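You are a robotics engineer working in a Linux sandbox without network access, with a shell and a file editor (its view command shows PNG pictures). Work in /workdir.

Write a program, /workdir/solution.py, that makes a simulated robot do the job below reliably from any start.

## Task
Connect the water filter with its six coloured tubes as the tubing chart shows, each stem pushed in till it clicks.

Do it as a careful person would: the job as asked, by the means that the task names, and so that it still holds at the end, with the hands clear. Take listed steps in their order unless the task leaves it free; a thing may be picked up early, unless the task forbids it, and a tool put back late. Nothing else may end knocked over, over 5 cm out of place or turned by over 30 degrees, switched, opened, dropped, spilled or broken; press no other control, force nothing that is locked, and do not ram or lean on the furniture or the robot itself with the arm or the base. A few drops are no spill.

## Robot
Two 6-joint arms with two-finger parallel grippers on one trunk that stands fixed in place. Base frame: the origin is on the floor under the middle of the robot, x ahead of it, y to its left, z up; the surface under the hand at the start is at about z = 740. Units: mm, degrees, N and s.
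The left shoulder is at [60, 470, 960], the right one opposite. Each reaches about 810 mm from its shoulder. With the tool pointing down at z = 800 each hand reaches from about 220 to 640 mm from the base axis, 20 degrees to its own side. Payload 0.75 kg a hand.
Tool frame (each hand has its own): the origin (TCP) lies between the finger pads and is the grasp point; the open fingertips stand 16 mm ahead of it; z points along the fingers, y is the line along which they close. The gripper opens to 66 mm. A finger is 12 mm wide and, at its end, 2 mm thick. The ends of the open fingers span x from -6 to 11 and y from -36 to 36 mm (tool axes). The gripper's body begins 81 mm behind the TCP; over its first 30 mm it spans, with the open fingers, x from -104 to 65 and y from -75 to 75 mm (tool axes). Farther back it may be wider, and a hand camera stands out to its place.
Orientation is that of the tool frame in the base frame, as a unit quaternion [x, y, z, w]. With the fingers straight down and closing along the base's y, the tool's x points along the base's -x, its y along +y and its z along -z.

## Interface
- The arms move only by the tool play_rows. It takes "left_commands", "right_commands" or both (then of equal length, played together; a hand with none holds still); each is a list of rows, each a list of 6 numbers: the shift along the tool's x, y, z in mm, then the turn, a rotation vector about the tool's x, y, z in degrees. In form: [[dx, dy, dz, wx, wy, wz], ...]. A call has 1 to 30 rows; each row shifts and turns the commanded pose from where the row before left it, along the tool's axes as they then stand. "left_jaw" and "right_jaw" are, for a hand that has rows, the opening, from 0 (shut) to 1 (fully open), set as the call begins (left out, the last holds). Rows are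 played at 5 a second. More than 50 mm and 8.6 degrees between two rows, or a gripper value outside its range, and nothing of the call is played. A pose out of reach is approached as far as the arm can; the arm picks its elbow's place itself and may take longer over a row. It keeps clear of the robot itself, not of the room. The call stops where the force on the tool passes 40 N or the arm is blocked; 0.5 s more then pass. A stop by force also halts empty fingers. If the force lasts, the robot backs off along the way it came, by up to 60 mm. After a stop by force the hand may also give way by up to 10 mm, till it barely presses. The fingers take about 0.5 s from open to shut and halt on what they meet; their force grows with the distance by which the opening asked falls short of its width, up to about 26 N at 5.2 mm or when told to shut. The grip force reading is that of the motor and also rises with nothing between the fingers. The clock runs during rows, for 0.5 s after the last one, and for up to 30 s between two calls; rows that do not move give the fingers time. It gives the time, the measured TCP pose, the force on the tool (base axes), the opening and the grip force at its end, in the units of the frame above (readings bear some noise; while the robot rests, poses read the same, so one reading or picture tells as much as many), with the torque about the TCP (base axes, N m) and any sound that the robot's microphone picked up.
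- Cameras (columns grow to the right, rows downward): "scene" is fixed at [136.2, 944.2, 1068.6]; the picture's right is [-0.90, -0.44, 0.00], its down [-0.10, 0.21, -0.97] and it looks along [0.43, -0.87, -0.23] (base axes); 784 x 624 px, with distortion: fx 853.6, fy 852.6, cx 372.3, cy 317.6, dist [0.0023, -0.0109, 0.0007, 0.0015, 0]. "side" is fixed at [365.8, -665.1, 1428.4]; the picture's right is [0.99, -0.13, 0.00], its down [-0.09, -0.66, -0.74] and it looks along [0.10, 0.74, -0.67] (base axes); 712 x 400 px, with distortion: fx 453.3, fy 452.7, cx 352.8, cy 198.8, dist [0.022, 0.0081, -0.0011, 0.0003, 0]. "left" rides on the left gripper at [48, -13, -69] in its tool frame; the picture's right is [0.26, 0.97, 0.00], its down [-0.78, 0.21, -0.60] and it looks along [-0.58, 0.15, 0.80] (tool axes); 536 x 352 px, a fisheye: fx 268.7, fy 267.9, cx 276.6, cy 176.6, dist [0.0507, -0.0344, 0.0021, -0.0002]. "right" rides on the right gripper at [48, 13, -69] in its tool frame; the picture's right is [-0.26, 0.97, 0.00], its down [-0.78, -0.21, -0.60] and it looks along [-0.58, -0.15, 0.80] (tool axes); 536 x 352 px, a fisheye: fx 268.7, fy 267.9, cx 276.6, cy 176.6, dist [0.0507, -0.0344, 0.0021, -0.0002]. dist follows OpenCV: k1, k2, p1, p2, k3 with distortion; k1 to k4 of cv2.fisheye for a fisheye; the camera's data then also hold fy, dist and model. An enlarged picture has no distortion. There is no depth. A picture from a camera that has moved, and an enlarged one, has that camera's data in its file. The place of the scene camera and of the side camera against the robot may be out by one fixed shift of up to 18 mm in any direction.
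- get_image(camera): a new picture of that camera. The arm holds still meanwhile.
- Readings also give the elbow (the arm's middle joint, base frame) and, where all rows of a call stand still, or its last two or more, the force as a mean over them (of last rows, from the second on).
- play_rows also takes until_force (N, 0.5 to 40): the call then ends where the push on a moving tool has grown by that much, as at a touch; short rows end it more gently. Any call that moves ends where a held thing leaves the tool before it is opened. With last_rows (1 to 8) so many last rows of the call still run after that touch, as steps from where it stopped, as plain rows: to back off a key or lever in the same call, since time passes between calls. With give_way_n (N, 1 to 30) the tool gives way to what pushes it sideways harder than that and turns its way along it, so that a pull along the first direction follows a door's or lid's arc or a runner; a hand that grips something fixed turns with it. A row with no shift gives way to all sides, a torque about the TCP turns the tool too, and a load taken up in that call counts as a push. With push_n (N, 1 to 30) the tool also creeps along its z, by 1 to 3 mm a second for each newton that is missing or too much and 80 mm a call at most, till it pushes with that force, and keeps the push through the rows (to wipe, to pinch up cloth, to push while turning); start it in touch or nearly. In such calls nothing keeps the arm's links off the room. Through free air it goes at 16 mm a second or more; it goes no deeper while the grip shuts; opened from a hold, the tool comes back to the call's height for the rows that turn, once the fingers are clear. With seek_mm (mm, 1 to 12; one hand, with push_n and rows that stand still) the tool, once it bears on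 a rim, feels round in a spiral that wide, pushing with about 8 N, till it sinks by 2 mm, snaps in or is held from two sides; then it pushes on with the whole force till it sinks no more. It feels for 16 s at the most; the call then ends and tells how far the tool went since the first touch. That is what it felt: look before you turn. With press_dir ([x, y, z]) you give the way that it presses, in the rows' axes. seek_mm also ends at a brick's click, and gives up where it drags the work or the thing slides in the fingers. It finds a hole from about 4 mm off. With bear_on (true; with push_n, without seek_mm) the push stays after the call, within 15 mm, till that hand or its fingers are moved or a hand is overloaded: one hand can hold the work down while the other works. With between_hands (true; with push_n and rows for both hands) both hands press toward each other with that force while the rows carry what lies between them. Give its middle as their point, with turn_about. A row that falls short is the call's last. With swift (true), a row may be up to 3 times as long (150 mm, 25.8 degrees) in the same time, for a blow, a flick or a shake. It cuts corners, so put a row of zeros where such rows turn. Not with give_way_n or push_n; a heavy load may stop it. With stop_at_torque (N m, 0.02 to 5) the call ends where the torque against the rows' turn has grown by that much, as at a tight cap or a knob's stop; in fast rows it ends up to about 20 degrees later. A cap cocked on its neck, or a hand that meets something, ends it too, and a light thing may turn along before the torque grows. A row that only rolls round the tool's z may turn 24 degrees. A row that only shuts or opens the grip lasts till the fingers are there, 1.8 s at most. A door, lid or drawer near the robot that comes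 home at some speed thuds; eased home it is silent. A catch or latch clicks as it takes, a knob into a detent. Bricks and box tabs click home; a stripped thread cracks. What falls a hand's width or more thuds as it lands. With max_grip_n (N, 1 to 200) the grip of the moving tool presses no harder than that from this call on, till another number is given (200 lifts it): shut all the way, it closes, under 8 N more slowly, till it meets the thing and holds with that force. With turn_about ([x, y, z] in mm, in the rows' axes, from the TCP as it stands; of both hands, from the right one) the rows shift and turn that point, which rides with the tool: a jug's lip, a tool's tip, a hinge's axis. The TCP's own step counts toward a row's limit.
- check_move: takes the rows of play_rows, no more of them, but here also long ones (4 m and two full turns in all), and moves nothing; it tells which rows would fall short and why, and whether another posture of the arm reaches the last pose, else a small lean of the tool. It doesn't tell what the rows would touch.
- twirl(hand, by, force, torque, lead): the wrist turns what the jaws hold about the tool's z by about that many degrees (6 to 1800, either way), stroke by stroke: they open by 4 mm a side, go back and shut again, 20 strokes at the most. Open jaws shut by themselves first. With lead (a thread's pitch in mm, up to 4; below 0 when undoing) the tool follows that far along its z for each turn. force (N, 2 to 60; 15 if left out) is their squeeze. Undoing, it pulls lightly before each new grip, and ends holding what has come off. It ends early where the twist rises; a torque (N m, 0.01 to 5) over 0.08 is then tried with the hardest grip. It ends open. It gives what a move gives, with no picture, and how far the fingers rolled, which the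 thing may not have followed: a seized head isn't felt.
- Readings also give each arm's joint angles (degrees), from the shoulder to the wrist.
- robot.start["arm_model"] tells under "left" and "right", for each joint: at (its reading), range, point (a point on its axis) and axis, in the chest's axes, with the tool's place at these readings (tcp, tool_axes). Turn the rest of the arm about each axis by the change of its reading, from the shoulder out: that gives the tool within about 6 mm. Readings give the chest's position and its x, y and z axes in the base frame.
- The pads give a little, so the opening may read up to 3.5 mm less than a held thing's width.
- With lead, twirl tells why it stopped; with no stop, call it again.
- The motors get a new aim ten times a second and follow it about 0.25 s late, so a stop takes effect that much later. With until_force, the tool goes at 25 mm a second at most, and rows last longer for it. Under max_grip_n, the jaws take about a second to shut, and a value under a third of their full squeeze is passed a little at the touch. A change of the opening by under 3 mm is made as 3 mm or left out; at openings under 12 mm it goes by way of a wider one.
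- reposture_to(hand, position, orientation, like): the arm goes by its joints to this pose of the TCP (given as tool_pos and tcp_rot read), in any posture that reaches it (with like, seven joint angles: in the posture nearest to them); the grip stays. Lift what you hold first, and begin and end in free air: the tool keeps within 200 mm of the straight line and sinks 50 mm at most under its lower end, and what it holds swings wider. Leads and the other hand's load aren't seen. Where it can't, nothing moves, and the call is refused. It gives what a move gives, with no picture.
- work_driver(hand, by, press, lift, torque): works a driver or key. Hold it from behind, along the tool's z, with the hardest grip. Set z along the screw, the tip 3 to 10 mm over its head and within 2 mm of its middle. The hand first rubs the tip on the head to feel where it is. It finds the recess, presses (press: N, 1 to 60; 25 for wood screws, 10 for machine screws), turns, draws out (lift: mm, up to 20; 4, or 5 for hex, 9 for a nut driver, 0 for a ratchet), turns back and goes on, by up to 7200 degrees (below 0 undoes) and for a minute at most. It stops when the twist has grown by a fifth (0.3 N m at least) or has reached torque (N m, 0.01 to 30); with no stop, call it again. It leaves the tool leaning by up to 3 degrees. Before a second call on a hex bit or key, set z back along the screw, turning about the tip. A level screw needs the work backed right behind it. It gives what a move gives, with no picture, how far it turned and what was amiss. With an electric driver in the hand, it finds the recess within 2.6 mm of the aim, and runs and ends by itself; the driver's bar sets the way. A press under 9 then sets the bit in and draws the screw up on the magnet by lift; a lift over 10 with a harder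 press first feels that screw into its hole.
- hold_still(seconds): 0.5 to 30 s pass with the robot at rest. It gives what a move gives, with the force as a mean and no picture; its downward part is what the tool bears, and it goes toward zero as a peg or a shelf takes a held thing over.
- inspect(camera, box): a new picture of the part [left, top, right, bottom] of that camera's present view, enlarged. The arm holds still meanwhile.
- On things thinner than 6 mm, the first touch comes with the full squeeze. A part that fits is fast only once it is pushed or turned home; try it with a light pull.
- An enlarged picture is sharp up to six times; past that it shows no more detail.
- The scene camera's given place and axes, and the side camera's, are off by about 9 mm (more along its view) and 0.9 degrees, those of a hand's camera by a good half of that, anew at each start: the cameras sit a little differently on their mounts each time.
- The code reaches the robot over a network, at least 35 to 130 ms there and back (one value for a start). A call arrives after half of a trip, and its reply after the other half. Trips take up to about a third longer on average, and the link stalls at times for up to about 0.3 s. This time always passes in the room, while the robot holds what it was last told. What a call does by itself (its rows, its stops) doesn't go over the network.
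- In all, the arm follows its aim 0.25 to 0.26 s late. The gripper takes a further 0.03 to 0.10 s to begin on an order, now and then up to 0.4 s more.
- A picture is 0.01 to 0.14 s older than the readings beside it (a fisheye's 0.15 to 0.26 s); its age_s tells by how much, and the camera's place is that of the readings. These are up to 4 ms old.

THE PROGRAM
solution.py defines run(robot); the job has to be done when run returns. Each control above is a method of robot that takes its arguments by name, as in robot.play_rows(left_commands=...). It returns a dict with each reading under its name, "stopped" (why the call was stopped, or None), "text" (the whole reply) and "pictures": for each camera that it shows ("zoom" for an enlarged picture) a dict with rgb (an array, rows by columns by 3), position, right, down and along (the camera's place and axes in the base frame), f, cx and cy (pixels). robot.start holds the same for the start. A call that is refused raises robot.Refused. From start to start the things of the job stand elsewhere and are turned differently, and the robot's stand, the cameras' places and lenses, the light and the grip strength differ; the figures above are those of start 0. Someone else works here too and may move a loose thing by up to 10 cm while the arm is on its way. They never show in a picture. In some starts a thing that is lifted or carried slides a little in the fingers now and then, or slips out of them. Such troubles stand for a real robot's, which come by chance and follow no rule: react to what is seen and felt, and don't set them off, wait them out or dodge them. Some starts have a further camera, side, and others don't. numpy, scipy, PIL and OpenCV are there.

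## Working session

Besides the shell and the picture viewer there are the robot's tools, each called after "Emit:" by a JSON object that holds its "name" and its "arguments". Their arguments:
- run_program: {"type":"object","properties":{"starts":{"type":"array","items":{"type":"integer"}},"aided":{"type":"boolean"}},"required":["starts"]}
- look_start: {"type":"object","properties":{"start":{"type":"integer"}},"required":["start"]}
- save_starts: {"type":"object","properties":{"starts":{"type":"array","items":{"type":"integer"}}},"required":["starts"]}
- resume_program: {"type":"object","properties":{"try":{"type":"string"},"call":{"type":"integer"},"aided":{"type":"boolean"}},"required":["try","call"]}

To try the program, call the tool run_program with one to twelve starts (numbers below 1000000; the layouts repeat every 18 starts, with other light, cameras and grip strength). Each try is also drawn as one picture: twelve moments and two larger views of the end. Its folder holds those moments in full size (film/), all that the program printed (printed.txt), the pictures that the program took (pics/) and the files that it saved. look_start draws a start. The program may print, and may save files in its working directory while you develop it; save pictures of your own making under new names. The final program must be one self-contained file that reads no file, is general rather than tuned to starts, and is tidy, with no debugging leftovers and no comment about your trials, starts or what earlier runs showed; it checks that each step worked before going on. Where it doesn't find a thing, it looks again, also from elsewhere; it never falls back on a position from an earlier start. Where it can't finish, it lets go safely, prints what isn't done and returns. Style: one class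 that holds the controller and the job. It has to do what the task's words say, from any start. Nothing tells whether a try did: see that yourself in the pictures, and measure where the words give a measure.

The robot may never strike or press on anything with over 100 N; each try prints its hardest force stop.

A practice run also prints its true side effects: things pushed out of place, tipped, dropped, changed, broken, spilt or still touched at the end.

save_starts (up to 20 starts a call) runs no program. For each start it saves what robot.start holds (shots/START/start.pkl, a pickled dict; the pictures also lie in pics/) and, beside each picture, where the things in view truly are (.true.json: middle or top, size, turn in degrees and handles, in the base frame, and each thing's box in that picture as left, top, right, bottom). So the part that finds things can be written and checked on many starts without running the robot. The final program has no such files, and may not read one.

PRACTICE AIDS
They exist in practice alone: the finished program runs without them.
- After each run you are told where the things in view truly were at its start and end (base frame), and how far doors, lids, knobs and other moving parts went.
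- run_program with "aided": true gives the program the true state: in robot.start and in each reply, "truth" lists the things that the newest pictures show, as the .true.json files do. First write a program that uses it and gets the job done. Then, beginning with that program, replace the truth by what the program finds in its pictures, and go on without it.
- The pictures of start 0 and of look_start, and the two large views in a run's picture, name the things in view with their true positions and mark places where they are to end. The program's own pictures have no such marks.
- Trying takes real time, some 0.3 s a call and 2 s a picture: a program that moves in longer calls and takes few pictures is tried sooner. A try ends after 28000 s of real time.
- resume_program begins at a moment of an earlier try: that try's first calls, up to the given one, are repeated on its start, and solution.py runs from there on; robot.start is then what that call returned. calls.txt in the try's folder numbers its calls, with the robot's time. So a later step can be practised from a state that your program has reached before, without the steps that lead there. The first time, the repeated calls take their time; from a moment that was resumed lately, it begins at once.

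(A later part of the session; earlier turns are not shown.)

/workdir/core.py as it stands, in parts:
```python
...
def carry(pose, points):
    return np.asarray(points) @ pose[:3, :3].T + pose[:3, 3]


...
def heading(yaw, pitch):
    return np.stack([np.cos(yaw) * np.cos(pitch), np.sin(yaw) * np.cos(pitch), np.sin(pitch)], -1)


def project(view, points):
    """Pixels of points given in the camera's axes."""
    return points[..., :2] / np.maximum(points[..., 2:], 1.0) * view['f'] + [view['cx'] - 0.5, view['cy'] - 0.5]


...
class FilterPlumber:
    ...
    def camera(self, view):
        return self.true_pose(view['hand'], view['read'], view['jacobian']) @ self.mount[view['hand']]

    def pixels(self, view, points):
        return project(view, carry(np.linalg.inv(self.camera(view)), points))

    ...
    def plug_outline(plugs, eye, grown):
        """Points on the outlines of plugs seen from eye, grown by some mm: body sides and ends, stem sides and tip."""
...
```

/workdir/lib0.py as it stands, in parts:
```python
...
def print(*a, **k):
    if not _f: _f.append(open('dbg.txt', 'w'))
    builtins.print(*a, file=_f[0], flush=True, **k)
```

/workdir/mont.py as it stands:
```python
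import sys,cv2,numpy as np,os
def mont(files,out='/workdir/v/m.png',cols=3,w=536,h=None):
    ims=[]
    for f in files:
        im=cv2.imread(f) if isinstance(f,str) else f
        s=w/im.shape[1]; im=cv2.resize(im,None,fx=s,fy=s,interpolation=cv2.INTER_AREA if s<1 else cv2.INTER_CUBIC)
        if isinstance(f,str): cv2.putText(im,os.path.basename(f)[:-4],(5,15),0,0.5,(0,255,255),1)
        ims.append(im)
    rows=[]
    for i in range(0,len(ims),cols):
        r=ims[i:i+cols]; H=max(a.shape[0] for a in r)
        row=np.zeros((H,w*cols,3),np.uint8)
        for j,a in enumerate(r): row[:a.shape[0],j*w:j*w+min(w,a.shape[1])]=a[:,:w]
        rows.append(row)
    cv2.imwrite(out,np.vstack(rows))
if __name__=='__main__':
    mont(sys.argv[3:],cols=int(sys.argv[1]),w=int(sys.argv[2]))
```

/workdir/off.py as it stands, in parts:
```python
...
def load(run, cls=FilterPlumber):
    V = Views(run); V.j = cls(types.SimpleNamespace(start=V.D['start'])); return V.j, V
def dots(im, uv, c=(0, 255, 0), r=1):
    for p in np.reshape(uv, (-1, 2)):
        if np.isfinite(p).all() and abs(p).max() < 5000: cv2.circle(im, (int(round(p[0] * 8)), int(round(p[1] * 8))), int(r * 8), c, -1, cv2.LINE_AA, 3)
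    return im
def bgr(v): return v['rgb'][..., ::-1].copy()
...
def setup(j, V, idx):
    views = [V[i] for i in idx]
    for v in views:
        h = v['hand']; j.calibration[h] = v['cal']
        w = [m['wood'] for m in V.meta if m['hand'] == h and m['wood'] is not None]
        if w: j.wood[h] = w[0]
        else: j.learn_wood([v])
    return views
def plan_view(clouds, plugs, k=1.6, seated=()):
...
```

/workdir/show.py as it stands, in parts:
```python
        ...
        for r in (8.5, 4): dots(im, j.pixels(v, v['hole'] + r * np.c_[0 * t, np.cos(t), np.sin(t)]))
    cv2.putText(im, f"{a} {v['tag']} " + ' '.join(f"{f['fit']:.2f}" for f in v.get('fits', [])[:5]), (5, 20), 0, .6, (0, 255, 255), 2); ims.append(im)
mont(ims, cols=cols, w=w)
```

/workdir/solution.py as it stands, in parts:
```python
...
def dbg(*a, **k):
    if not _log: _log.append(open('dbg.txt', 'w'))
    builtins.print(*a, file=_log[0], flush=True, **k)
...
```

View /workdir/v/m.png

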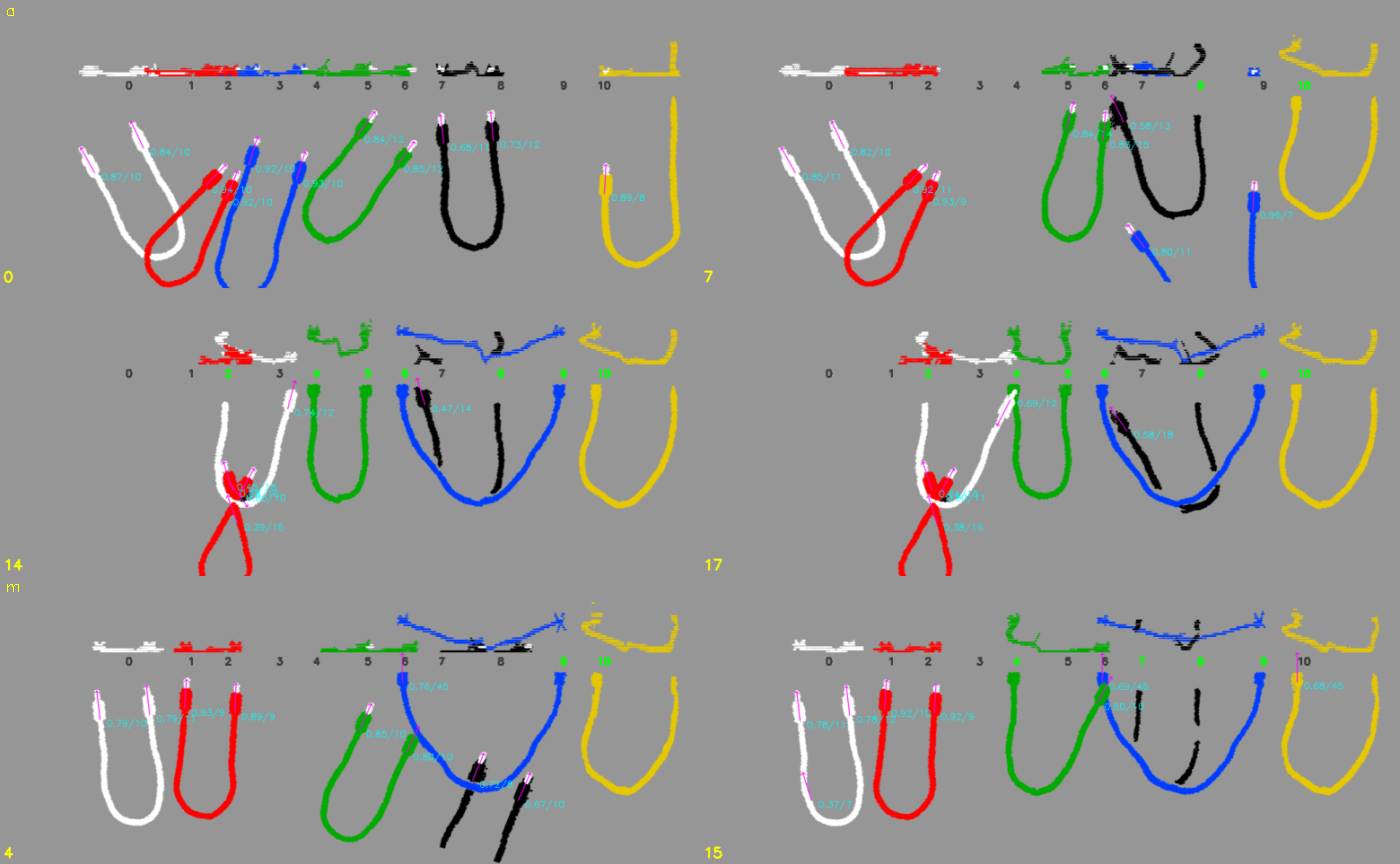

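Emit:
{"name": "run_program", "arguments": {"starts": [2,3,4,5,6,7,8,9,10,11,12,13], "aided": true}}

```text
start 2: the program ran to its end; ended at 1728 s after 1176 calls; force stops 6, the hardest at 40 N; side effects: none; picture: runs/025_start2/film.png
truly, at the start (base frame, mm): red tube middle [347.0, 108.0, 744.0]; red stem plug middle [406.0, 190.0, 747.0], turned -54.0 degrees; red stem plug middle [433.0, 156.0, 747.0], turned -43.0 degrees; white tube middle [267.0, 308.0, 744.0]; white stem plug middle [371.0, 302.0, 747.0], turned -113.0 degrees; white stem plug middle [345.0, 239.0, 747.0], turned -113.0 degrees; green tube middle [323.0, -217.0, 746.0]; green stem plug middle [411.0, -164.0, 748.0], turned -78.0 degrees; green stem plug middle [427.0, -229.0, 748.0], turned -78.0 degrees; blue tube middle [328.0, -51.0, 746.0]; blue stem plug middle [410.0, 15.0, 752.0], turned 143.0 degrees; blue stem plug middle [429.0, -2.0, 750.0], turned 105.0 degrees; black tube middle [387.0, -162.0, 744.0]; black stem plug middle [484.0, -125.0, 747.0], turned -88.0 degrees; black stem plug middle [486.0, -193.0, 747.0], turned -88.0 degrees; yellow tube middle [372.0, -437.0, 752.0]
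truly, at the end (base frame, mm): red tube middle [420.0, 229.0, 773.0]; red stem plug middle [517.0, 270.0, 785.0], turned -90.0 degrees; red stem plug middle [516.0, 185.0, 785.0], turned -90.0 degrees; white tube middle [420.0, 98.0, 772.0]; white stem plug middle [517.0, 135.0, 785.0], turned -90.0 degrees; white stem plug middle [517.0, 65.0, 785.0], turned -90.0 degrees; green tube middle [426.0, -46.0, 772.0]; green stem plug middle [515.0, 15.0, 785.0], turned -89.0 degrees; green stem plug middle [517.0, -55.0, 785.0], turned -89.0 degrees; blue tube middle [431.0, -184.0, 770.0]; blue stem plug middle [517.0, -105.0, 785.0], turned 89.0 degrees; blue stem plug middle [517.0, -320.0, 785.0], turned 88.0 degrees; black tube middle [450.0, -231.0, 771.0]; black stem plug middle [517.0, -235.0, 785.0], turned -89.0 degrees; black stem plug middle [517.0, -155.0, 785.0], turned -90.0 degrees; yellow tube middle [419.0, -414.0, 766.0]
seated 11 steps 30

start 3: the program ran to its end; ended at 1914 s after 1409 calls; force stops 23, the hardest at 40 N; side effects: none; picture: runs/025_start3/film.png
truly, at the start (base frame, mm): red tube middle [404.0, 309.0, 754.0]; red stem plug middle [503.0, 295.0, 747.0], turned -115.0 degrees; red stem plug middle [475.0, 234.0, 747.0], turned -115.0 degrees; white tube middle [339.0, 310.0, 744.0]; white stem plug middle [412.0, 384.0, 747.0], turned -64.0 degrees; white stem plug middle [442.0, 323.0, 747.0], turned -64.0 degrees; green tube middle [393.0, 19.0, 744.0]; green stem plug middle [496.0, 23.0, 747.0], turned -107.0 degrees; green stem plug middle [478.0, -38.0, 747.0], turned -105.0 degrees; blue tube middle [342.0, 117.0, 746.0]; blue stem plug middle [425.0, 186.0, 750.0], turned 141.0 degrees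; blue stem plug middle [447.0, 151.0, 747.0], turned 100.0 degrees; black tube middle [355.0, -134.0, 744.0]; black stem plug middle [458.0, -120.0, 747.0], turned -101.0 degrees; black stem plug middle [445.0, -187.0, 747.0], turned -101.0 degrees; yellow tube middle [435.0, -349.0, 752.0]
truly, at the end (base frame, mm): red tube middle [461.0, 308.0, 771.0]; red stem plug middle [566.0, 370.0, 785.0], turned -90.0 degrees; red stem plug middle [509.0, 239.0, 759.0], turned -84.0 degrees; white tube middle [494.0, 221.0, 790.0]; white stem plug middle [566.0, 235.0, 785.0], turned -90.0 degrees; white stem plug middle [567.0, 165.0, 785.0], turned -90.0 degrees; green tube middle [470.0, 80.0, 773.0]; green stem plug middle [567.0, 115.0, 785.0], turned -90.0 degrees; green stem plug middle [567.0, 45.0, 785.0], turned -90.0 degrees; blue tube middle [464.0, -113.0, 774.0]; blue stem plug middle [567.0, -5.0, 785.0], turned -88.0 degrees; blue stem plug middle [567.0, -220.0, 785.0], turned -91.0 degrees; black tube middle [471.0, -92.0, 768.0]; black stem plug middle [567.0, -55.0, 785.0], turned -90.0 degrees; black stem plug middle [566.0, -135.0, 785.0], turned -90.0 degrees; yellow tube middle [470.0, -310.0, 765.0]
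Not done: the white tube is not home in port 3.
Not done: the red tube is not home in port 1.
seated 9 steps 36

start 4: the program ran to its end; ended at 1285 s after 1010 calls; force stops 4, the hardest at 40 N; side effects: none; picture: runs/025_start4/film.png
truly, at the start (base frame, mm): red tube middle [369.0, 299.0, 744.0]; red stem plug middle [474.0, 284.0, 747.0], turned -122.0 degrees; red stem plug middle [438.0, 226.0, 747.0], turned -122.0 degrees; white tube middle [304.0, 388.0, 744.0]; white stem plug middle [405.0, 413.0, 747.0], turned -96.0 degrees; white stem plug middle [398.0, 345.0, 747.0], turned -96.0 degrees; green tube middle [374.0, 55.0, 744.0]; green stem plug middle [478.0, 40.0, 747.0], turned -119.0 degrees; green stem plug middle [445.0, -19.0, 747.0], turned -119.0 degrees; blue tube middle [277.0, 139.0, 744.0]; blue stem plug middle [389.0, 176.0, 747.0], turned -89.0 degrees; blue stem plug middle [391.0, 108.0, 747.0], turned -89.0 degrees; black tube middle [334.0, -210.0, 744.0]; black stem plug middle [404.0, -134.0, 747.0], turned -62.0 degrees; black stem plug middle [436.0, -194.0, 747.0], turned -62.0 degrees; yellow tube middle [381.0, -329.0, 752.0]
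truly, at the end (base frame, mm): red tube middle [420.0, 320.0, 773.0]; red stem plug middle [517.0, 370.0, 785.0], turned -90.0 degrees; red stem plug middle [516.0, 285.0, 785.0], turned -90.0 degrees; white tube middle [438.0, 197.0, 769.0]; white stem plug middle [517.0, 235.0, 785.0], turned -91.0 degrees; white stem plug middle [517.0, 165.0, 785.0], turned -89.0 degrees; green tube middle [419.0, 76.0, 775.0]; green stem plug middle [517.0, 115.0, 785.0], turned -90.0 degrees; green stem plug middle [517.0, 45.0, 785.0], turned -90.0 degrees; blue tube middle [415.0, -115.0, 770.0]; blue stem plug middle [517.0, -5.0, 785.0], turned -89.0 degrees; blue stem plug middle [517.0, -219.0, 785.0], turned -91.0 degrees; black tube middle [421.0, -93.0, 766.0]; black stem plug middle [516.0, -55.0, 785.0], turned -90.0 degrees; black stem plug middle [517.0, -135.0, 785.0], turned -90.0 degrees; yellow tube middle [419.0, -313.0, 766.0]
seated 11 steps 18

start 5: the program ran to its end; ended at 2131 s after 1503 calls; force stops 3, the hardest at 40 N; side effects: none; picture: runs/025_start5/film.png
truly, at the start (base frame, mm): red tube middle [331.0, 371.0, 744.0]; red stem plug middle [431.0, 345.0, 747.0], turned -124.0 degrees; red stem plug middle [393.0, 288.0, 747.0], turned -124.0 degrees; white tube middle [248.0, 399.0, 745.0]; white stem plug middle [352.0, 435.0, 747.0], turned -89.0 degrees; white stem plug middle [339.0, 345.0, 748.0], turned -100.0 degrees; green tube middle [421.0, 85.0, 744.0]; green stem plug middle [524.0, 98.0, 747.0], turned -102.0 degrees; green stem plug middle [511.0, 31.0, 747.0], turned -102.0 degrees; blue tube middle [379.0, 123.0, 746.0]; blue stem plug middle [462.0, 203.0, 748.0], turned -60.0 degrees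; blue stem plug middle [474.0, 179.0, 748.0], turned -45.0 degrees; black tube middle [314.0, 4.0, 744.0]; black stem plug middle [413.0, 20.0, 747.0], turned -100.0 degrees; black stem plug middle [410.0, -28.0, 747.0], turned -91.0 degrees; yellow tube middle [439.0, -278.0, 752.0]
truly, at the end (base frame, mm): red tube middle [470.0, 380.0, 773.0]; red stem plug middle [567.0, 420.0, 785.0], turned -90.0 degrees; red stem plug middle [566.0, 335.0, 785.0], turned -90.0 degrees; white tube middle [510.0, 294.0, 789.0]; white stem plug middle [567.0, 285.0, 785.0], turned -92.0 degrees; white stem plug middle [567.0, 215.0, 785.0], turned -91.0 degrees; green tube middle [470.0, 130.0, 772.0]; green stem plug middle [567.0, 165.0, 785.0], turned -90.0 degrees; green stem plug middle [567.0, 95.0, 785.0], turned -91.0 degrees; blue tube middle [466.0, -66.0, 766.0]; blue stem plug middle [567.0, 45.0, 785.0], turned -91.0 degrees; blue stem plug middle [567.0, -170.0, 785.0], turned -91.0 degrees; black tube middle [450.0, -78.0, 755.0]; black stem plug middle [498.0, 18.0, 748.0], turned -50.0 degrees; black stem plug middle [566.0, -85.0, 785.0], turned -89.0 degrees; yellow tube middle [470.0, -260.0, 764.0]
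Not done: the black tube is not home in port 7.
seated 10 steps 41

start 6: the program ran to its end; ended at 1214 s after 892 calls; force stops 7, the hardest at 42 N; side effects: none; picture: runs/025_start6/film.png
truly, at the start (base frame, mm): red tube middle [304.0, 160.0, 744.0]; red stem plug middle [398.0, 205.0, 747.0], turned -84.0 degrees; red stem plug middle [406.0, 137.0, 747.0], turned -84.0 degrees; white tube middle [273.0, 341.0, 744.0]; white stem plug middle [357.0, 402.0, 747.0], turned -73.0 degrees; white stem plug middle [376.0, 337.0, 747.0], turned -73.0 degrees; green tube middle [362.0, -37.0, 747.0]; green stem plug middle [467.0, -45.0, 748.0], turned -114.0 degrees; green stem plug middle [435.0, -113.0, 748.0], turned -118.0 degrees; blue tube middle [392.0, 13.0, 744.0]; blue stem plug middle [458.0, 120.0, 747.0], turned -49.0 degrees; blue stem plug middle [517.0, 23.0, 747.0], turned -69.0 degrees; black tube middle [394.0, -191.0, 744.0]; black stem plug middle [477.0, -129.0, 747.0], turned -72.0 degrees; black stem plug middle [498.0, -194.0, 747.0], turned -72.0 degrees; yellow tube middle [422.0, -344.0, 752.0]
truly, at the end (base frame, mm): red tube middle [470.0, 328.0, 773.0]; red stem plug middle [567.0, 370.0, 785.0], turned -90.0 degrees; red stem plug middle [567.0, 285.0, 785.0], turned -89.0 degrees; white tube middle [470.0, 199.0, 772.0]; white stem plug middle [567.0, 235.0, 785.0], turned -89.0 degrees; white stem plug middle [567.0, 165.0, 785.0], turned -91.0 degrees; green tube middle [470.0, 80.0, 771.0]; green stem plug middle [567.0, 115.0, 785.0], turned -90.0 degrees; green stem plug middle [567.0, 46.0, 785.0], turned -91.0 degrees; blue tube middle [464.0, -113.0, 773.0]; blue stem plug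 middle [566.0, -5.0, 785.0], turned -89.0 degrees; blue stem plug middle [567.0, -220.0, 785.0], turned -91.0 degrees; black tube middle [471.0, -97.0, 767.0]; black stem plug middle [566.0, -55.0, 785.0], turned -89.0 degrees; black stem plug middle [567.0, -135.0, 785.0], turned -90.0 degrees; yellow tube middle [469.0, -314.0, 766.0]
seated 11 steps 19

start 7: the program ran to its end; ended at 1640 s after 1213 calls; force stops 5, the hardest at 52 N; side effects: none; picture: runs/025_start7/film.png
truly, at the start (base frame, mm): red tube middle [395.0, 296.0, 748.0]; red stem plug middle [495.0, 290.0, 747.0], turned -113.0 degrees; red stem plug middle [481.0, 245.0, 748.0], turned -102.0 degrees; white tube middle [313.0, 371.0, 745.0]; white stem plug middle [415.0, 422.0, 747.0], turned -83.0 degrees; white stem plug middle [401.0, 299.0, 749.0], turned -110.0 degrees; green tube middle [362.0, 53.0, 744.0]; green stem plug middle [464.0, 78.0, 747.0], turned -96.0 degrees; green stem plug middle [456.0, 10.0, 747.0], turned -95.0 degrees; blue tube middle [403.0, 268.0, 744.0]; blue stem plug middle [523.0, 245.0, 747.0], turned -116.0 degrees; blue stem plug middle [482.0, 184.0, 747.0], turned -118.0 degrees; black tube middle [269.0, 7.0, 746.0]; black stem plug middle [352.0, 74.0, 748.0], turned -72.0 degrees; black stem plug middle [376.0, -21.0, 747.0], turned -86.0 degrees; yellow tube middle [428.0, -276.0, 752.0]
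truly, at the end (base frame, mm): red tube middle [469.0, 379.0, 773.0]; red stem plug middle [566.0, 420.0, 785.0], turned -90.0 degrees; red stem plug middle [566.0, 335.0, 785.0], turned -90.0 degrees; white tube middle [470.0, 250.0, 772.0]; white stem plug middle [567.0, 285.0, 785.0], turned -90.0 degrees; white stem plug middle [567.0, 215.0, 785.0], turned -90.0 degrees; green tube middle [469.0, 130.0, 772.0]; green stem plug middle [567.0, 165.0, 785.0], turned -90.0 degrees; green stem plug middle [566.0, 95.0, 785.0], turned -90.0 degrees; blue tube middle [465.0, -64.0, 768.0]; blue stem plug middle [565.0, 45.0, 785.0], turned -89.0 degrees; blue stem plug middle [567.0, -170.0, 785.0], turned -91.0 degrees; black tube middle [469.0, -44.0, 775.0]; black stem plug middle [566.0, -5.0, 785.0], turned -91.0 degrees; black stem plug middle [567.0, -85.0, 785.0], turned -90.0 degrees; yellow tube middle [469.0, -263.0, 765.0]
seated 11 steps 25

start 8: the program ran to its end; ended at 415 s after 301 calls; force stops 1, the hardest at 40 N; side effects: none; picture: runs/025_start8/film.png
truly, at the start (base frame, mm): red tube middle [369.0, 202.0, 744.0]; red stem plug middle [464.0, 243.0, 747.0], turned -86.0 degrees; red stem plug middle [469.0, 175.0, 747.0], turned -86.0 degrees; white tube middle [283.0, 335.0, 744.0]; white stem plug middle [386.0, 351.0, 747.0], turned -100.0 degrees; white stem plug middle [374.0, 284.0, 747.0], turned -100.0 degrees; green tube middle [288.0, -37.0, 744.0]; green stem plug middle [392.0, -48.0, 747.0], turned -115.0 degrees; green stem plug middle [362.0, -109.0, 747.0], turned -115.0 degrees; blue tube middle [339.0, -12.0, 747.0]; blue stem plug middle [433.0, 48.0, 747.0], turned -65.0 degrees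; blue stem plug middle [462.0, -14.0, 747.0], turned -66.0 degrees; black tube middle [324.0, -179.0, 744.0]; black stem plug middle [425.0, -156.0, 747.0], turned -96.0 degrees; black stem plug middle [417.0, -224.0, 747.0], turned -96.0 degrees; yellow tube middle [376.0, -393.0, 752.0]
truly, at the end (base frame, mm): red tube middle [369.0, 202.0, 744.0]; red stem plug middle [464.0, 243.0, 747.0], turned -86.0 degrees; red stem plug middle [469.0, 175.0, 747.0], turned -86.0 degrees; white tube middle [283.0, 335.0, 744.0]; white stem plug middle [386.0, 351.0, 747.0], turned -100.0 degrees; white stem plug middle [374.0, 284.0, 747.0], turned -100.0 degrees; green tube middle [291.0, -47.0, 744.0]; green stem plug middle [383.0, -80.0, 747.0], turned -129.0 degrees; green stem plug middle [365.0, -118.0, 747.0], turned -117.0 degrees; blue tube middle [416.0, -153.0, 776.0]; blue stem plug middle [517.0, -55.0, 785.0], turned -89.0 degrees; blue stem plug middle [517.0, -270.0, 785.0], turned -91.0 degrees; black tube middle [400.0, -133.0, 759.0]; black stem plug middle [517.0, -105.0, 785.0], turned -91.0 degrees; black stem plug middle [456.0, -234.0, 748.0], turned -130.0 degrees; yellow tube middle [419.0, -364.0, 766.0]
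EXC tion.py", line 1049, in g
    r = f(**k); s.n += 1
           ~~~~~~~~~~~~^^
Refused: 1.0909090909090908 is not a number from 0 to 1

seated 4 steps 6

start 9: the program ran to its end; ended at 1167 s after 817 calls; force stops 1, the hardest at 40 N; side effects: none; picture: runs/025_start9/film.png
truly, at the start (base frame, mm): red tube middle [348.0, 308.0, 744.0]; red stem plug middle [450.0, 327.0, 747.0], turned -98.0 degrees; red stem plug middle [440.0, 260.0, 747.0], turned -98.0 degrees; white tube middle [356.0, 470.0, 744.0]; white stem plug middle [458.0, 490.0, 747.0], turned -98.0 degrees; white stem plug middle [448.0, 423.0, 747.0], turned -98.0 degrees; green tube middle [321.0, 49.0, 746.0]; green stem plug middle [419.0, 33.0, 748.0], turned -118.0 degrees; green stem plug middle [405.0, -2.0, 748.0], turned -103.0 degrees; blue tube middle [358.0, 91.0, 744.0]; blue stem plug middle [427.0, 186.0, 747.0], turned -53.0 degrees; blue stem plug middle [473.0, 129.0, 747.0], turned -56.0 degrees; black tube middle [265.0, -34.0, 744.0]; black stem plug middle [369.0, -39.0, 747.0], turned -113.0 degrees; black stem plug middle [343.0, -102.0, 747.0], turned -113.0 degrees; yellow tube middle [386.0, -290.0, 752.0]
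truly, at the end (base frame, mm): red tube middle [420.0, 379.0, 774.0]; red stem plug middle [517.0, 420.0, 785.0], turned -90.0 degrees; red stem plug middle [517.0, 335.0, 785.0], turned -90.0 degrees; white tube middle [419.0, 249.0, 773.0]; white stem plug middle [516.0, 285.0, 785.0], turned -89.0 degrees; white stem plug middle [516.0, 215.0, 785.0], turned -90.0 degrees; green tube middle [431.0, 127.0, 772.0]; green stem plug middle [517.0, 165.0, 785.0], turned 91.0 degrees; green stem plug middle [517.0, 95.0, 785.0], turned 89.0 degrees; blue tube middle [415.0, -63.0, 764.0]; blue stem plug middle [516.0, 45.0, 785.0], turned -89.0 degrees; blue stem plug middle [516.0, -170.0, 785.0], turned -92.0 degrees; black tube middle [405.0, 22.0, 758.0]; black stem plug middle [471.0, 111.0, 748.0], turned -58.0 degrees; black stem plug middle [517.0, -5.0, 785.0], turned -89.0 degrees; yellow tube middle [420.0, -260.0, 765.0]
EXC tion.py", line 1049, in g
    r = f(**k); s.n += 1
           ~~~~~~~~~~~~^^
Refused: 1.0893939393939396 is not a number from 0 to 1

seated 10 steps 19

start 10: the program ran to its end; ended at 886 s after 698 calls; force stops 0; side effects: none; picture: runs/025_start10/film.png
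truly, at the start (base frame, mm): red tube middle [262.0, 223.0, 744.0]; red stem plug middle [361.0, 255.0, 747.0], turned -91.0 degrees; red stem plug middle [359.0, 187.0, 747.0], turned -91.0 degrees; white tube middle [307.0, 391.0, 744.0]; white stem plug middle [404.0, 427.0, 747.0], turned -89.0 degrees; white stem plug middle [406.0, 359.0, 747.0], turned -89.0 degrees; green tube middle [252.0, -12.0, 744.0]; green stem plug middle [338.0, 46.0, 747.0], turned -75.0 degrees; green stem plug middle [355.0, -20.0, 747.0], turned -75.0 degrees; blue tube middle [307.0, 33.0, 745.0]; blue stem plug middle [422.0, 65.0, 747.0], turned -91.0 degrees; blue stem plug middle [419.0, -3.0, 747.0], turned -90.0 degrees; black tube middle [322.0, -202.0, 744.0]; black stem plug middle [403.0, -137.0, 747.0], turned -70.0 degrees; black stem plug middle [426.0, -201.0, 747.0], turned -70.0 degrees; yellow tube middle [320.0, -354.0, 752.0]
truly, at the end (base frame, mm): red tube middle [370.0, 331.0, 774.0]; red stem plug middle [466.0, 370.0, 785.0], turned -90.0 degrees; red stem plug middle [467.0, 285.0, 785.0], turned -90.0 degrees; white tube middle [370.0, 199.0, 773.0]; white stem plug middle [467.0, 235.0, 785.0], turned -90.0 degrees; white stem plug middle [467.0, 165.0, 785.0], turned -90.0 degrees; green tube middle [370.0, 81.0, 773.0]; green stem plug middle [467.0, 115.0, 785.0], turned -90.0 degrees; green stem plug middle [467.0, 45.0, 785.0], turned -90.0 degrees; blue tube middle [364.0, -112.0, 771.0]; blue stem plug middle [466.0, -5.0, 785.0], turned -89.0 degrees; blue stem plug middle [467.0, -220.0, 785.0], turned -91.0 degrees; black tube middle [371.0, -94.0, 769.0]; black stem plug middle [467.0, -55.0, 785.0], turned -90.0 degrees; black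 stem plug middle [467.0, -135.0, 785.0], turned -90.0 degrees; yellow tube middle [369.0, -314.0, 766.0]
seated 11 steps 12

start 11: the program ran to its end; ended at 1328 s after 961 calls; force stops 6, the hardest at 40 N; side effects: none; picture: runs/025_start11/film.png
truly, at the start (base frame, mm): red tube middle [428.0, 165.0, 748.0]; red stem plug middle [510.0, 224.0, 747.0], turned -72.0 degrees; red stem plug middle [531.0, 159.0, 747.0], turned -72.0 degrees; white tube middle [397.0, 319.0, 744.0]; white stem plug middle [489.0, 366.0, 747.0], turned -82.0 degrees; white stem plug middle [498.0, 299.0, 747.0], turned -82.0 degrees; green tube middle [370.0, 49.0, 744.0]; green stem plug middle [474.0, 48.0, 747.0], turned -110.0 degrees; green stem plug middle [452.0, -16.0, 747.0], turned -109.0 degrees; blue tube middle [318.0, 163.0, 744.0]; blue stem plug middle [436.0, 174.0, 747.0], turned -102.0 degrees; blue stem plug middle [422.0, 108.0, 747.0], turned -102.0 degrees; black tube middle [401.0, -200.0, 744.0]; black stem plug middle [487.0, -141.0, 747.0], turned -75.0 degrees; black stem plug middle [504.0, -207.0, 747.0], turned -75.0 degrees; yellow tube middle [428.0, -365.0, 752.0]
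truly, at the end (base frame, mm): red tube middle [387.0, 351.0, 760.0]; red stem plug middle [206.0, 352.0, 744.0], turned 90.0 degrees; red stem plug middle [567.0, 370.0, 785.0], turned -90.0 degrees; white tube middle [470.0, 199.0, 773.0]; white stem plug middle [567.0, 235.0, 785.0], turned -90.0 degrees; white stem plug middle [567.0, 165.0, 785.0], turned -90.0 degrees; green tube middle [470.0, 81.0, 771.0]; green stem plug middle [567.0, 115.0, 785.0], turned -90.0 degrees; green stem plug middle [567.0, 45.0, 785.0], turned -91.0 degrees; blue tube middle [464.0, -112.0, 774.0]; blue stem plug middle [566.0, -5.0, 785.0], turned -89.0 degrees; blue stem plug middle [567.0, -220.0, 785.0], turned -91.0 degrees; black tube middle [471.0, -92.0, 768.0]; black stem plug middle [567.0, -55.0, 785.0], turned -89.0 degrees; black stem plug middle [566.0, -135.0, 785.0], turned -90.0 degrees; yellow tube middle [469.0, -313.0, 767.0]
EXC tion.py", line 1049, in g
    r = f(**k); s.n += 1
           ~~~~~~~~~~~~^^
Refused: 1.0833333333333333 is not a number from 0 to 1

seated 10 steps 19

start 12: the program ran to its end; ended at 937 s after 688 calls; force stops 6, the hardest at 40 N; side effects: none; picture: runs/025_start12/film.png
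truly, at the start (base frame, mm): red tube middle [318.0, 402.0, 744.0]; red stem plug middle [421.0, 389.0, 747.0], turned -116.0 degrees; red stem plug middle [391.0, 328.0, 747.0], turned -116.0 degrees; white tube middle [390.0, 433.0, 748.0]; white stem plug middle [461.0, 499.0, 747.0], turned -57.0 degrees; white stem plug middle [498.0, 442.0, 747.0], turned -57.0 degrees; green tube middle [416.0, 75.0, 744.0]; green stem plug middle [512.0, 114.0, 747.0], turned -87.0 degrees; green stem plug middle [515.0, 47.0, 747.0], turned -87.0 degrees; blue tube middle [364.0, 257.0, 744.0]; blue stem plug middle [480.0, 283.0, 747.0], turned -94.0 degrees; blue stem plug middle [475.0, 215.0, 747.0], turned -94.0 degrees; black tube middle [372.0, -79.0, 744.0]; black stem plug middle [464.0, -30.0, 747.0], turned -81.0 degrees; black stem plug middle [474.0, -97.0, 747.0], turned -81.0 degrees; yellow tube middle [432.0, -227.0, 752.0]
truly, at the end (base frame, mm): red tube middle [470.0, 421.0, 774.0]; red stem plug middle [566.0, 470.0, 785.0], turned -89.0 degrees; red stem plug middle [567.0, 385.0, 785.0], turned -90.0 degrees; white tube middle [477.0, 330.0, 779.0]; white stem plug middle [566.0, 335.0, 785.0], turned -91.0 degrees; white stem plug middle [567.0, 265.0, 785.0], turned -91.0 degrees; green tube middle [470.0, 181.0, 774.0]; green stem plug middle [567.0, 215.0, 785.0], turned -90.0 degrees; green stem plug middle [567.0, 145.0, 785.0], turned -89.0 degrees; blue tube middle [464.0, -13.0, 772.0]; blue stem plug middle [565.0, 95.0, 785.0], turned -89.0 degrees; blue stem plug middle [567.0, -120.0, 785.0], turned -91.0 degrees; black tube middle [470.0, 6.0, 769.0]; black stem plug middle [566.0, 45.0, 785.0], turned -91.0 degrees; black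 stem plug middle [567.0, -35.0, 785.0], turned -89.0 degrees; yellow tube middle [469.0, -213.0, 765.0]
seated 11 steps 13

start 13: the program ran to its end; ended at 1052 s after 764 calls; force stops 1, the hardest at 40 N; side effects: none; picture: runs/025_start13/film.png
truly, at the start (base frame, mm): red tube middle [369.0, 337.0, 744.0]; red stem plug middle [460.0, 386.0, 747.0], turned -81.0 degrees; red stem plug middle [471.0, 319.0, 747.0], turned -81.0 degrees; white tube middle [304.0, 508.0, 744.0]; white stem plug middle [406.0, 531.0, 747.0], turned -96.0 degrees; white stem plug middle [398.0, 463.0, 747.0], turned -96.0 degrees; green tube middle [386.0, 115.0, 746.0]; green stem plug middle [486.0, 141.0, 747.0], turned -95.0 degrees; green stem plug middle [482.0, 75.0, 748.0], turned -94.0 degrees; blue tube middle [306.0, 166.0, 744.0]; blue stem plug middle [425.0, 201.0, 747.0], turned -89.0 degrees; blue stem plug middle [413.0, 111.0, 747.0], turned -100.0 degrees; black tube middle [301.0, 79.0, 748.0]; black stem plug middle [397.0, 56.0, 748.0], turned -122.0 degrees; black stem plug middle [382.0, 18.0, 748.0], turned -109.0 degrees; yellow tube middle [391.0, -234.0, 752.0]
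truly, at the end (base frame, mm): red tube middle [419.0, 429.0, 773.0]; red stem plug middle [516.0, 470.0, 785.0], turned -90.0 degrees; red stem plug middle [516.0, 385.0, 785.0], turned -91.0 degrees; white tube middle [420.0, 299.0, 773.0]; white stem plug middle [517.0, 335.0, 785.0], turned -89.0 degrees; white stem plug middle [517.0, 265.0, 785.0], turned -90.0 degrees; green tube middle [425.0, 154.0, 779.0]; green stem plug middle [517.0, 215.0, 785.0], turned -89.0 degrees; green stem plug middle [517.0, 145.0, 785.0], turned -90.0 degrees; blue tube middle [416.0, -13.0, 764.0]; blue stem plug middle [517.0, 95.0, 785.0], turned -89.0 degrees; blue stem plug middle [516.0, -120.0, 785.0], turned -92.0 degrees; black tube middle [436.0, 43.0, 783.0]; black stem plug middle [517.0, 45.0, 785.0], turned -91.0 degrees; black stem plug middle [517.0, -35.0, 785.0], turned -91.0 degrees; yellow tube middle [420.0, -210.0, 765.0]
seated 11 steps 16
```

```bash
cd /workdir; cat > sum.py <<'E'
# one line per run: the steps and how they ended
import sys,re
for run in sys.argv[1:]:
    T=open(run+'/dbg.txt').read().split('STEP ')[1:]; out=[]
    for s in T:
        k=s.split()[0]; m=re.search(r'(CONNECT|SHIFT) (\w+) port (\d+) cost (\S+)',s); ro='!REOPEN' if 'REOPENED' in s else ''
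        if not m: out.append(f'{k}:-{ro}'); continue
        g=re.search(r'  grip ([\d.]+) call',s); n=len(re.findall('gap -5',s)); U='U' if 'UNREACH' in s else ''
        if m[1]=='SHIFT': r='' if g and float(g[1])>3 and float(g[1])<7.5 else f'(w{g[1] if g else "-"})'; out.append(f'{k}:s{m[2][:3]}{m[3]}{r}{U}{ro}')
        else:
            ok='True call' in s
            why='' if ok else '(nofit)' if not g and 'STOP' not in s else '(stop)' if not g else f'(w{g[1]})' if not 11<float(g[1])<16.5 else '(push)' if 'push' in s else '(enter)' if n else '(held)' if 'held' in s else '(lift)'
            out.append(f'{k}:{m[2][:3].upper() if ok else m[2][:3]}{m[3]}{"x%d"%n if n>1 else ""}{why}{U}{ro}')
    print(run[5:],' '.join(out))
E
python3 sum.py runs/025_start? runs/025_start1?; ls -la --time-style=full-iso runs/025_start*/D.pkl runs/025_start2/solution.py | awk '{print $7,$9}'
```

```text
025_start2 0:YEL10 1:BLU9 2:BLU6 3:BLA8 4:bla7(nofit) 5:bla7(nofit) 6:WHI3x3 7:WHI2 8:sbla7 9:RED0!REOPEN 10:RED1 11:sbla8(w13.0) 12:bla8(nofit) 13:bla8(nofit) 14:bla8(nofit) 15:bla7(nofit) 16:bla7(nofit) 17:sgre4 18:bla7(nofit) 19:sbla7 20:bla7(nofit) 21:bla8(nofit) 22:gre4(w0.0) 23:sbla8(w0.2) 24:GRE5 25:GRE4 26:BLA8 27:sbla7 28:BLA7 29:-
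025_start3 0:YEL10 1:sblu9 2:BLU9 3:BLU6 4:BLA7 5:bla8(nofit) 6:bla8(nofit) 7:sbla8 8:BLA8 9:whi3x2(enter) 10:GRE4 11:WHI2 12:sgre5 13:GRE5 14:swhi3 15:WHI3 16:RED0x3 17:sred1(w0.6) 18:whi3(nofit)!REOPEN 19:whi3(nofit) 20:whi3(nofit) 21:red1(nofit) 22:whi3(nofit) 23:sred1(w0.0) 24:swhi3 25:whi3(push) 26:whi3(push) 27:whi3(push) 28:red1(nofit) 29:whi3(push) 30:whi3(push) 31:red1(nofit) 32:sred1 33:red1(w0.0) 34:sred1 35:red1(nofit)
025_start4 0:YEL10 1:sblu9 2:BLU9 3:BLU6x2 4:GRE4x2 5:GRE5 6:bla7(held) 7:whi3x3(enter) 8:WHI2 9:BLA7x2 10:bla8x4(enter) 11:BLA8x2 12:whi3(held) 13:swhi3 14:RED0 15:WHI3 16:RED1x2 17:-
025_start5 0:YEL10 1:GRE4 2:GRE5 3:sblu9 4:BLU9 5:BLA8 6:blu6x6(enter)U 7:blu6(held) 8:sblu6 9:BLU6x2 10:bla7(nofit) 11:bla7(w0.0) 12:WHI3 13:WHI2 14:sbla7 15:RED0 16:bla7(nofit) 17:bla7(nofit) 18:red1(push) 19:RED1 20:- 21:bla7(nofit) 22:sbla7(w0.0) 23:- 24:bla7(nofit) 25:bla7(nofit) 26:sbla7(w0.0) 27:- 28:bla7(nofit) 29:bla7(nofit) 30:bla7(nofit) 31:bla7(nofit) 32:- 33:bla7(nofit) 34:sbla7(w0.0) 35:bla7(nofit) 36:bla7(nofit) 37:- 38:bla7(nofit) 39:bla7(nofit) 40:sbla7(w0.0)
025_start6 0:YEL10 1:BLU9 2:BLU6x2 3:BLA7 4:BLA8 5:WHI3 6:WHI2 7:sred0 8:RED0 9:sred1 10:RED1 11:sgre4 12:GRE4 13:sgre5 14:gre5(w10.8) 15:gre5(held) 16:gre5(push) 17:GRE5 18:-
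025_start7 0:YEL10 1:sblu9 2:BLU9 3:blu6(held) 4:BLU6x2 5:gre4(held) 6:BLA8 7:bla7(push) 8:BLA7 9:WHI2 10:whi3(nofit) 11:whi3(nofit) 12:gre4(held) 13:GRE5 14:sgre4 15:gre4(held) 16:GRE4 17:swhi3 18:whi3x8(enter) 19:WHI3 20:red0(held) 21:RED0 22:sred1 23:RED1 24:-
025_start8 0:YEL10 1:BLU9 2:BLU6 3:BLA7 4:bla8(nofit) 5:bla8(nofit)U
025_start9 0:YEL10 1:sblu9 2:BLU9 3:BLU6 4:GRE4 5:GRE5 6:BLA7 7:sbla8 8:WHI3 9:WHI2 10:sbla8 11:RED0 12:RED1x2 13:sbla8 14:bla8(stop) 15:bla8(nofit) 16:bla8(nofit) 17:sbla8 18:bla8(nofit)U
025_start10 0:YEL10 1:BLU9 2:BLU6x2 3:BLA7 4:BLA8x3 5:GRE4x2 6:GRE5x2 7:WHI3 8:WHI2 9:RED0 10:RED1 11:-
025_start11 0:YEL10 1:sblu9 2:BLU9 3:blu6(held) 4:blu6x2(enter) 5:sblu6 6:BLU6x2 7:BLA7 8:BLA8 9:GRE4x3 10:WHI3x2 11:WHI2 12:sgre5 13:gre5(held) 14:sgre5 15:GRE5x2 16:RED0 17:- 18:red1(nofit)U
025_start12 0:YEL10 1:sblu9 2:BLU9 3:BLU6 4:GRE4 5:GRE5 6:WHI3 7:WHI2 8:BLA7x2 9:BLA8 10:RED0 11:RED1 12:-
025_start13 0:YEL10 1:BLU9 2:BLU6 3:bla7(held) 4:bla8(nofit) 5:WHI3 6:WHI2 7:BLA7 8:bla8(nofit) 9:GRE4 10:sgre5 11:GRE5x2 12:BLA8 13:RED0 14:RED1 15:-
15:25:10.810359548 runs/025_start10/D.pkl
15:36:03.110383389 runs/025_start11/D.pkl
15:26:02.434361435 runs/025_start12/D.pkl
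15:29:10.854368321 runs/025_start13/D.pkl
15:41:01.006394277 runs/025_start2/D.pkl
15:02:43.494440830 runs/025_start2/solution.py
15:45:15.550403580 runs/025_start3/D.pkl
15:35:19.598381799 runs/025_start4/D.pkl
15:47:25.982408348 runs/025_start5/D.pkl
15:32:06.298374734 runs/025_start6/D.pkl
15:42:59.650398613 runs/025_start7/D.pkl
15:12:04.466330808 runs/025_start8/D.pkl
15:30:09.578370468 runs/025_start9/D.pkl
```

```bash
cd /workdir; cat > tv.py <<'E'
# tv.py cols width run:step[:which]... : the take/held views of steps
from off import *
import sys,re
cols,w=int(sys.argv[1]),int(sys.argv[2]); ims=[]; cache={}
for a in sys.argv[3:]:
    r,k,*which=a.split(':'); run=r if '/' in r else sorted(glob.glob(f'runs/*_start{r}'))[-1] if '_' not in r else 'runs/'+r.replace('_','_start')
    if run not in cache: cache[run]=load(run)
    j,V=cache[run]; S=V.D['steps']; k=int(k); idx=list(range(S[k]['views'][-1]+1, S[k+1]['views'][0] if k+1<len(S) else len(V)))
    if which and which[0]=='s': p=S[k]['step'][2][1]; idx=sorted(S[k]['views'],key=lambda i:abs(j.camera(setup(j,V,[i])[0])[1,3]-p[1]))[:1]
    elif which: idx=[idx[int(x)] for x in which[0].split(',') if -len(idx)<=int(x)<len(idx)]
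    for i in idx:
        v=setup(j,V,[i])[0]; im=bgr(v); F=v.get('fits',[])
        if v['tag']=='survey':
            F=[]; c=j.pixels(v,p[:3][None])[0]; e=j.pixels(v,(p[:3]+28*heading(*p[3:]))[None])[0]; cv2.arrowedLine(im,tuple(c.astype(int).tolist()),tuple(e.astype(int).tolist()),(255,0,255),1,cv2.LINE_AA)
            c=np.clip(c,150,im.shape[0]-150).astype(int); im=cv2.resize(im[c[1]-150:c[1]+150,c[0]-150:c[0]+150],(640,640),interpolation=cv2.INTER_CUBIC)
        im=(255*(im/255.)**.75).astype(np.uint8)
        for f in F:
            cam=f['camera']; dots(im,project(v,carry(np.linalg.inv(cam),np.concatenate(j.plug_outline(f['plug'][None],cam[:3,3],0),1))),(255,0,255),1.5)
        cv2.putText(im,f"{r}:{k} v{i} "+' '.join(f"{f['fit']:.2f}" for f in F),(5,30),0,1,(0,255,255),2); ims.append(im)
mont(ims,cols=cols,w=w)
E
python3 tv.py 6 260 2:4:s 2:4 2:12:s 2:12 2:15:s 2:15 3:5:s 3:5 5:10:s 5:10 5:16:s 5:16 8:4:s 8:4 9:15:s 9:15 13:4:s 13:4 13:8:s 13:8 7:10:s 7:10 3:21:s 3:21
```

```text
(no output)
```

View /workdir/v/m.png

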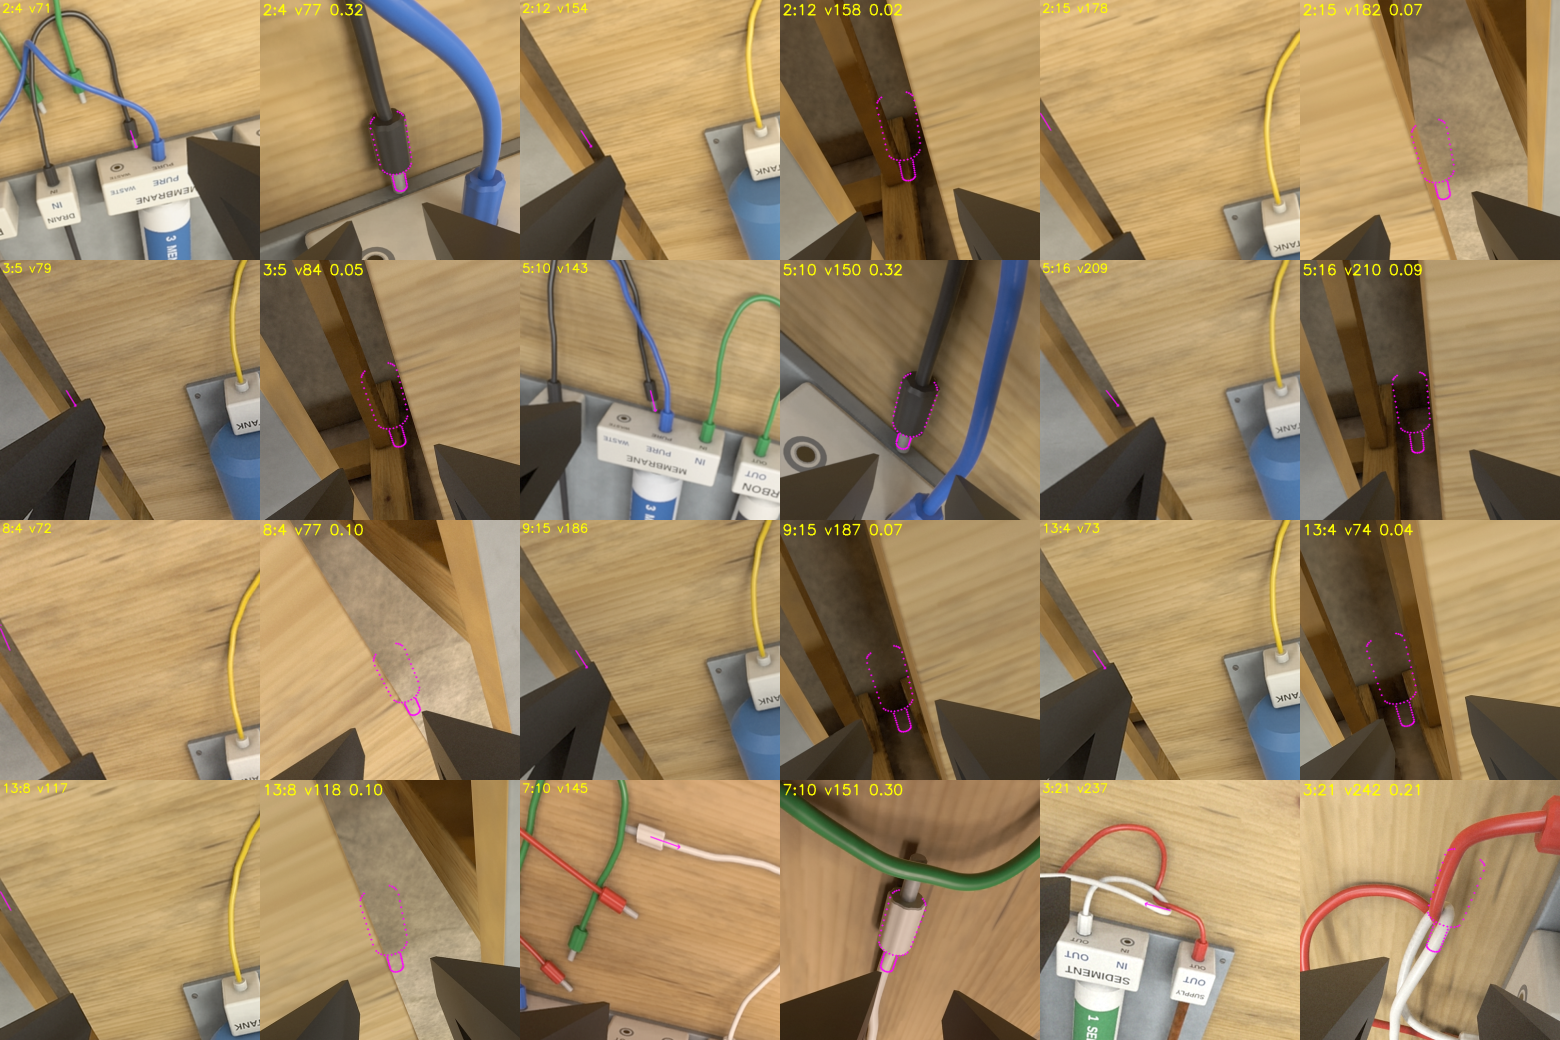

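```bash
cd /workdir; cat > pv.py <<'E'
# pv.py run:step...  : plan views of logged surveys
from off import *
import sys
ims=[]; C={}
for a in sys.argv[1:]:
    r,k=a.split(':'); run=sorted(glob.glob(f'runs/*_start{r}'))[-1] if '_' not in r else 'runs/'+r.replace('_','_start')
    if run not in C: C[run]=pickle.load(open(run+'/D.pkl','rb'))
    s=C[run]['steps'][int(k)]; im=plan_view({c:p.astype(float) for c,p in s['tubes'].items()},s['plugs'],1.1,s['seated'])[20:450]
    st=s['step']
    if st:
        p=st[2][1]; top=lambda p:(int((170-p[1])*1.1),int((120-p[0])*1.1)-20); cv2.circle(im,top(p),14,(0,255,255),2)
        if len(st[2])>4: cv2.arrowedLine(im,top(p),top(st[2][4][:3,3]),(0,255,255),2)
    cv2.putText(im,f"{a} {st and (st[1],st[2][0],st[2][2])}",(5,420),0,1,(0,255,255),2); ims.append(im)
mont(ims,cols=3,w=520)
E
python3 pv.py 3:9 3:10 3:12 3:14 3:16 3:17 5:5 5:6 5:10 5:11 5:14 5:21 9:6 9:7 9:8 9:14 11:16 11:17 2:0 2:4 2:9 7:9 7:10 7:17; cp v/m.png v/a.png; python3 tv.py 6 260 4:6:1,2,3,4 4:12:1,2,3,4 5:7:1,2,3 7:3:1,2,3,4 7:5:1,2,3,4 7:20:1,2,3 11:3:1,2,3,4 13:3:1,2,3,4
```

```text
(no output)
```

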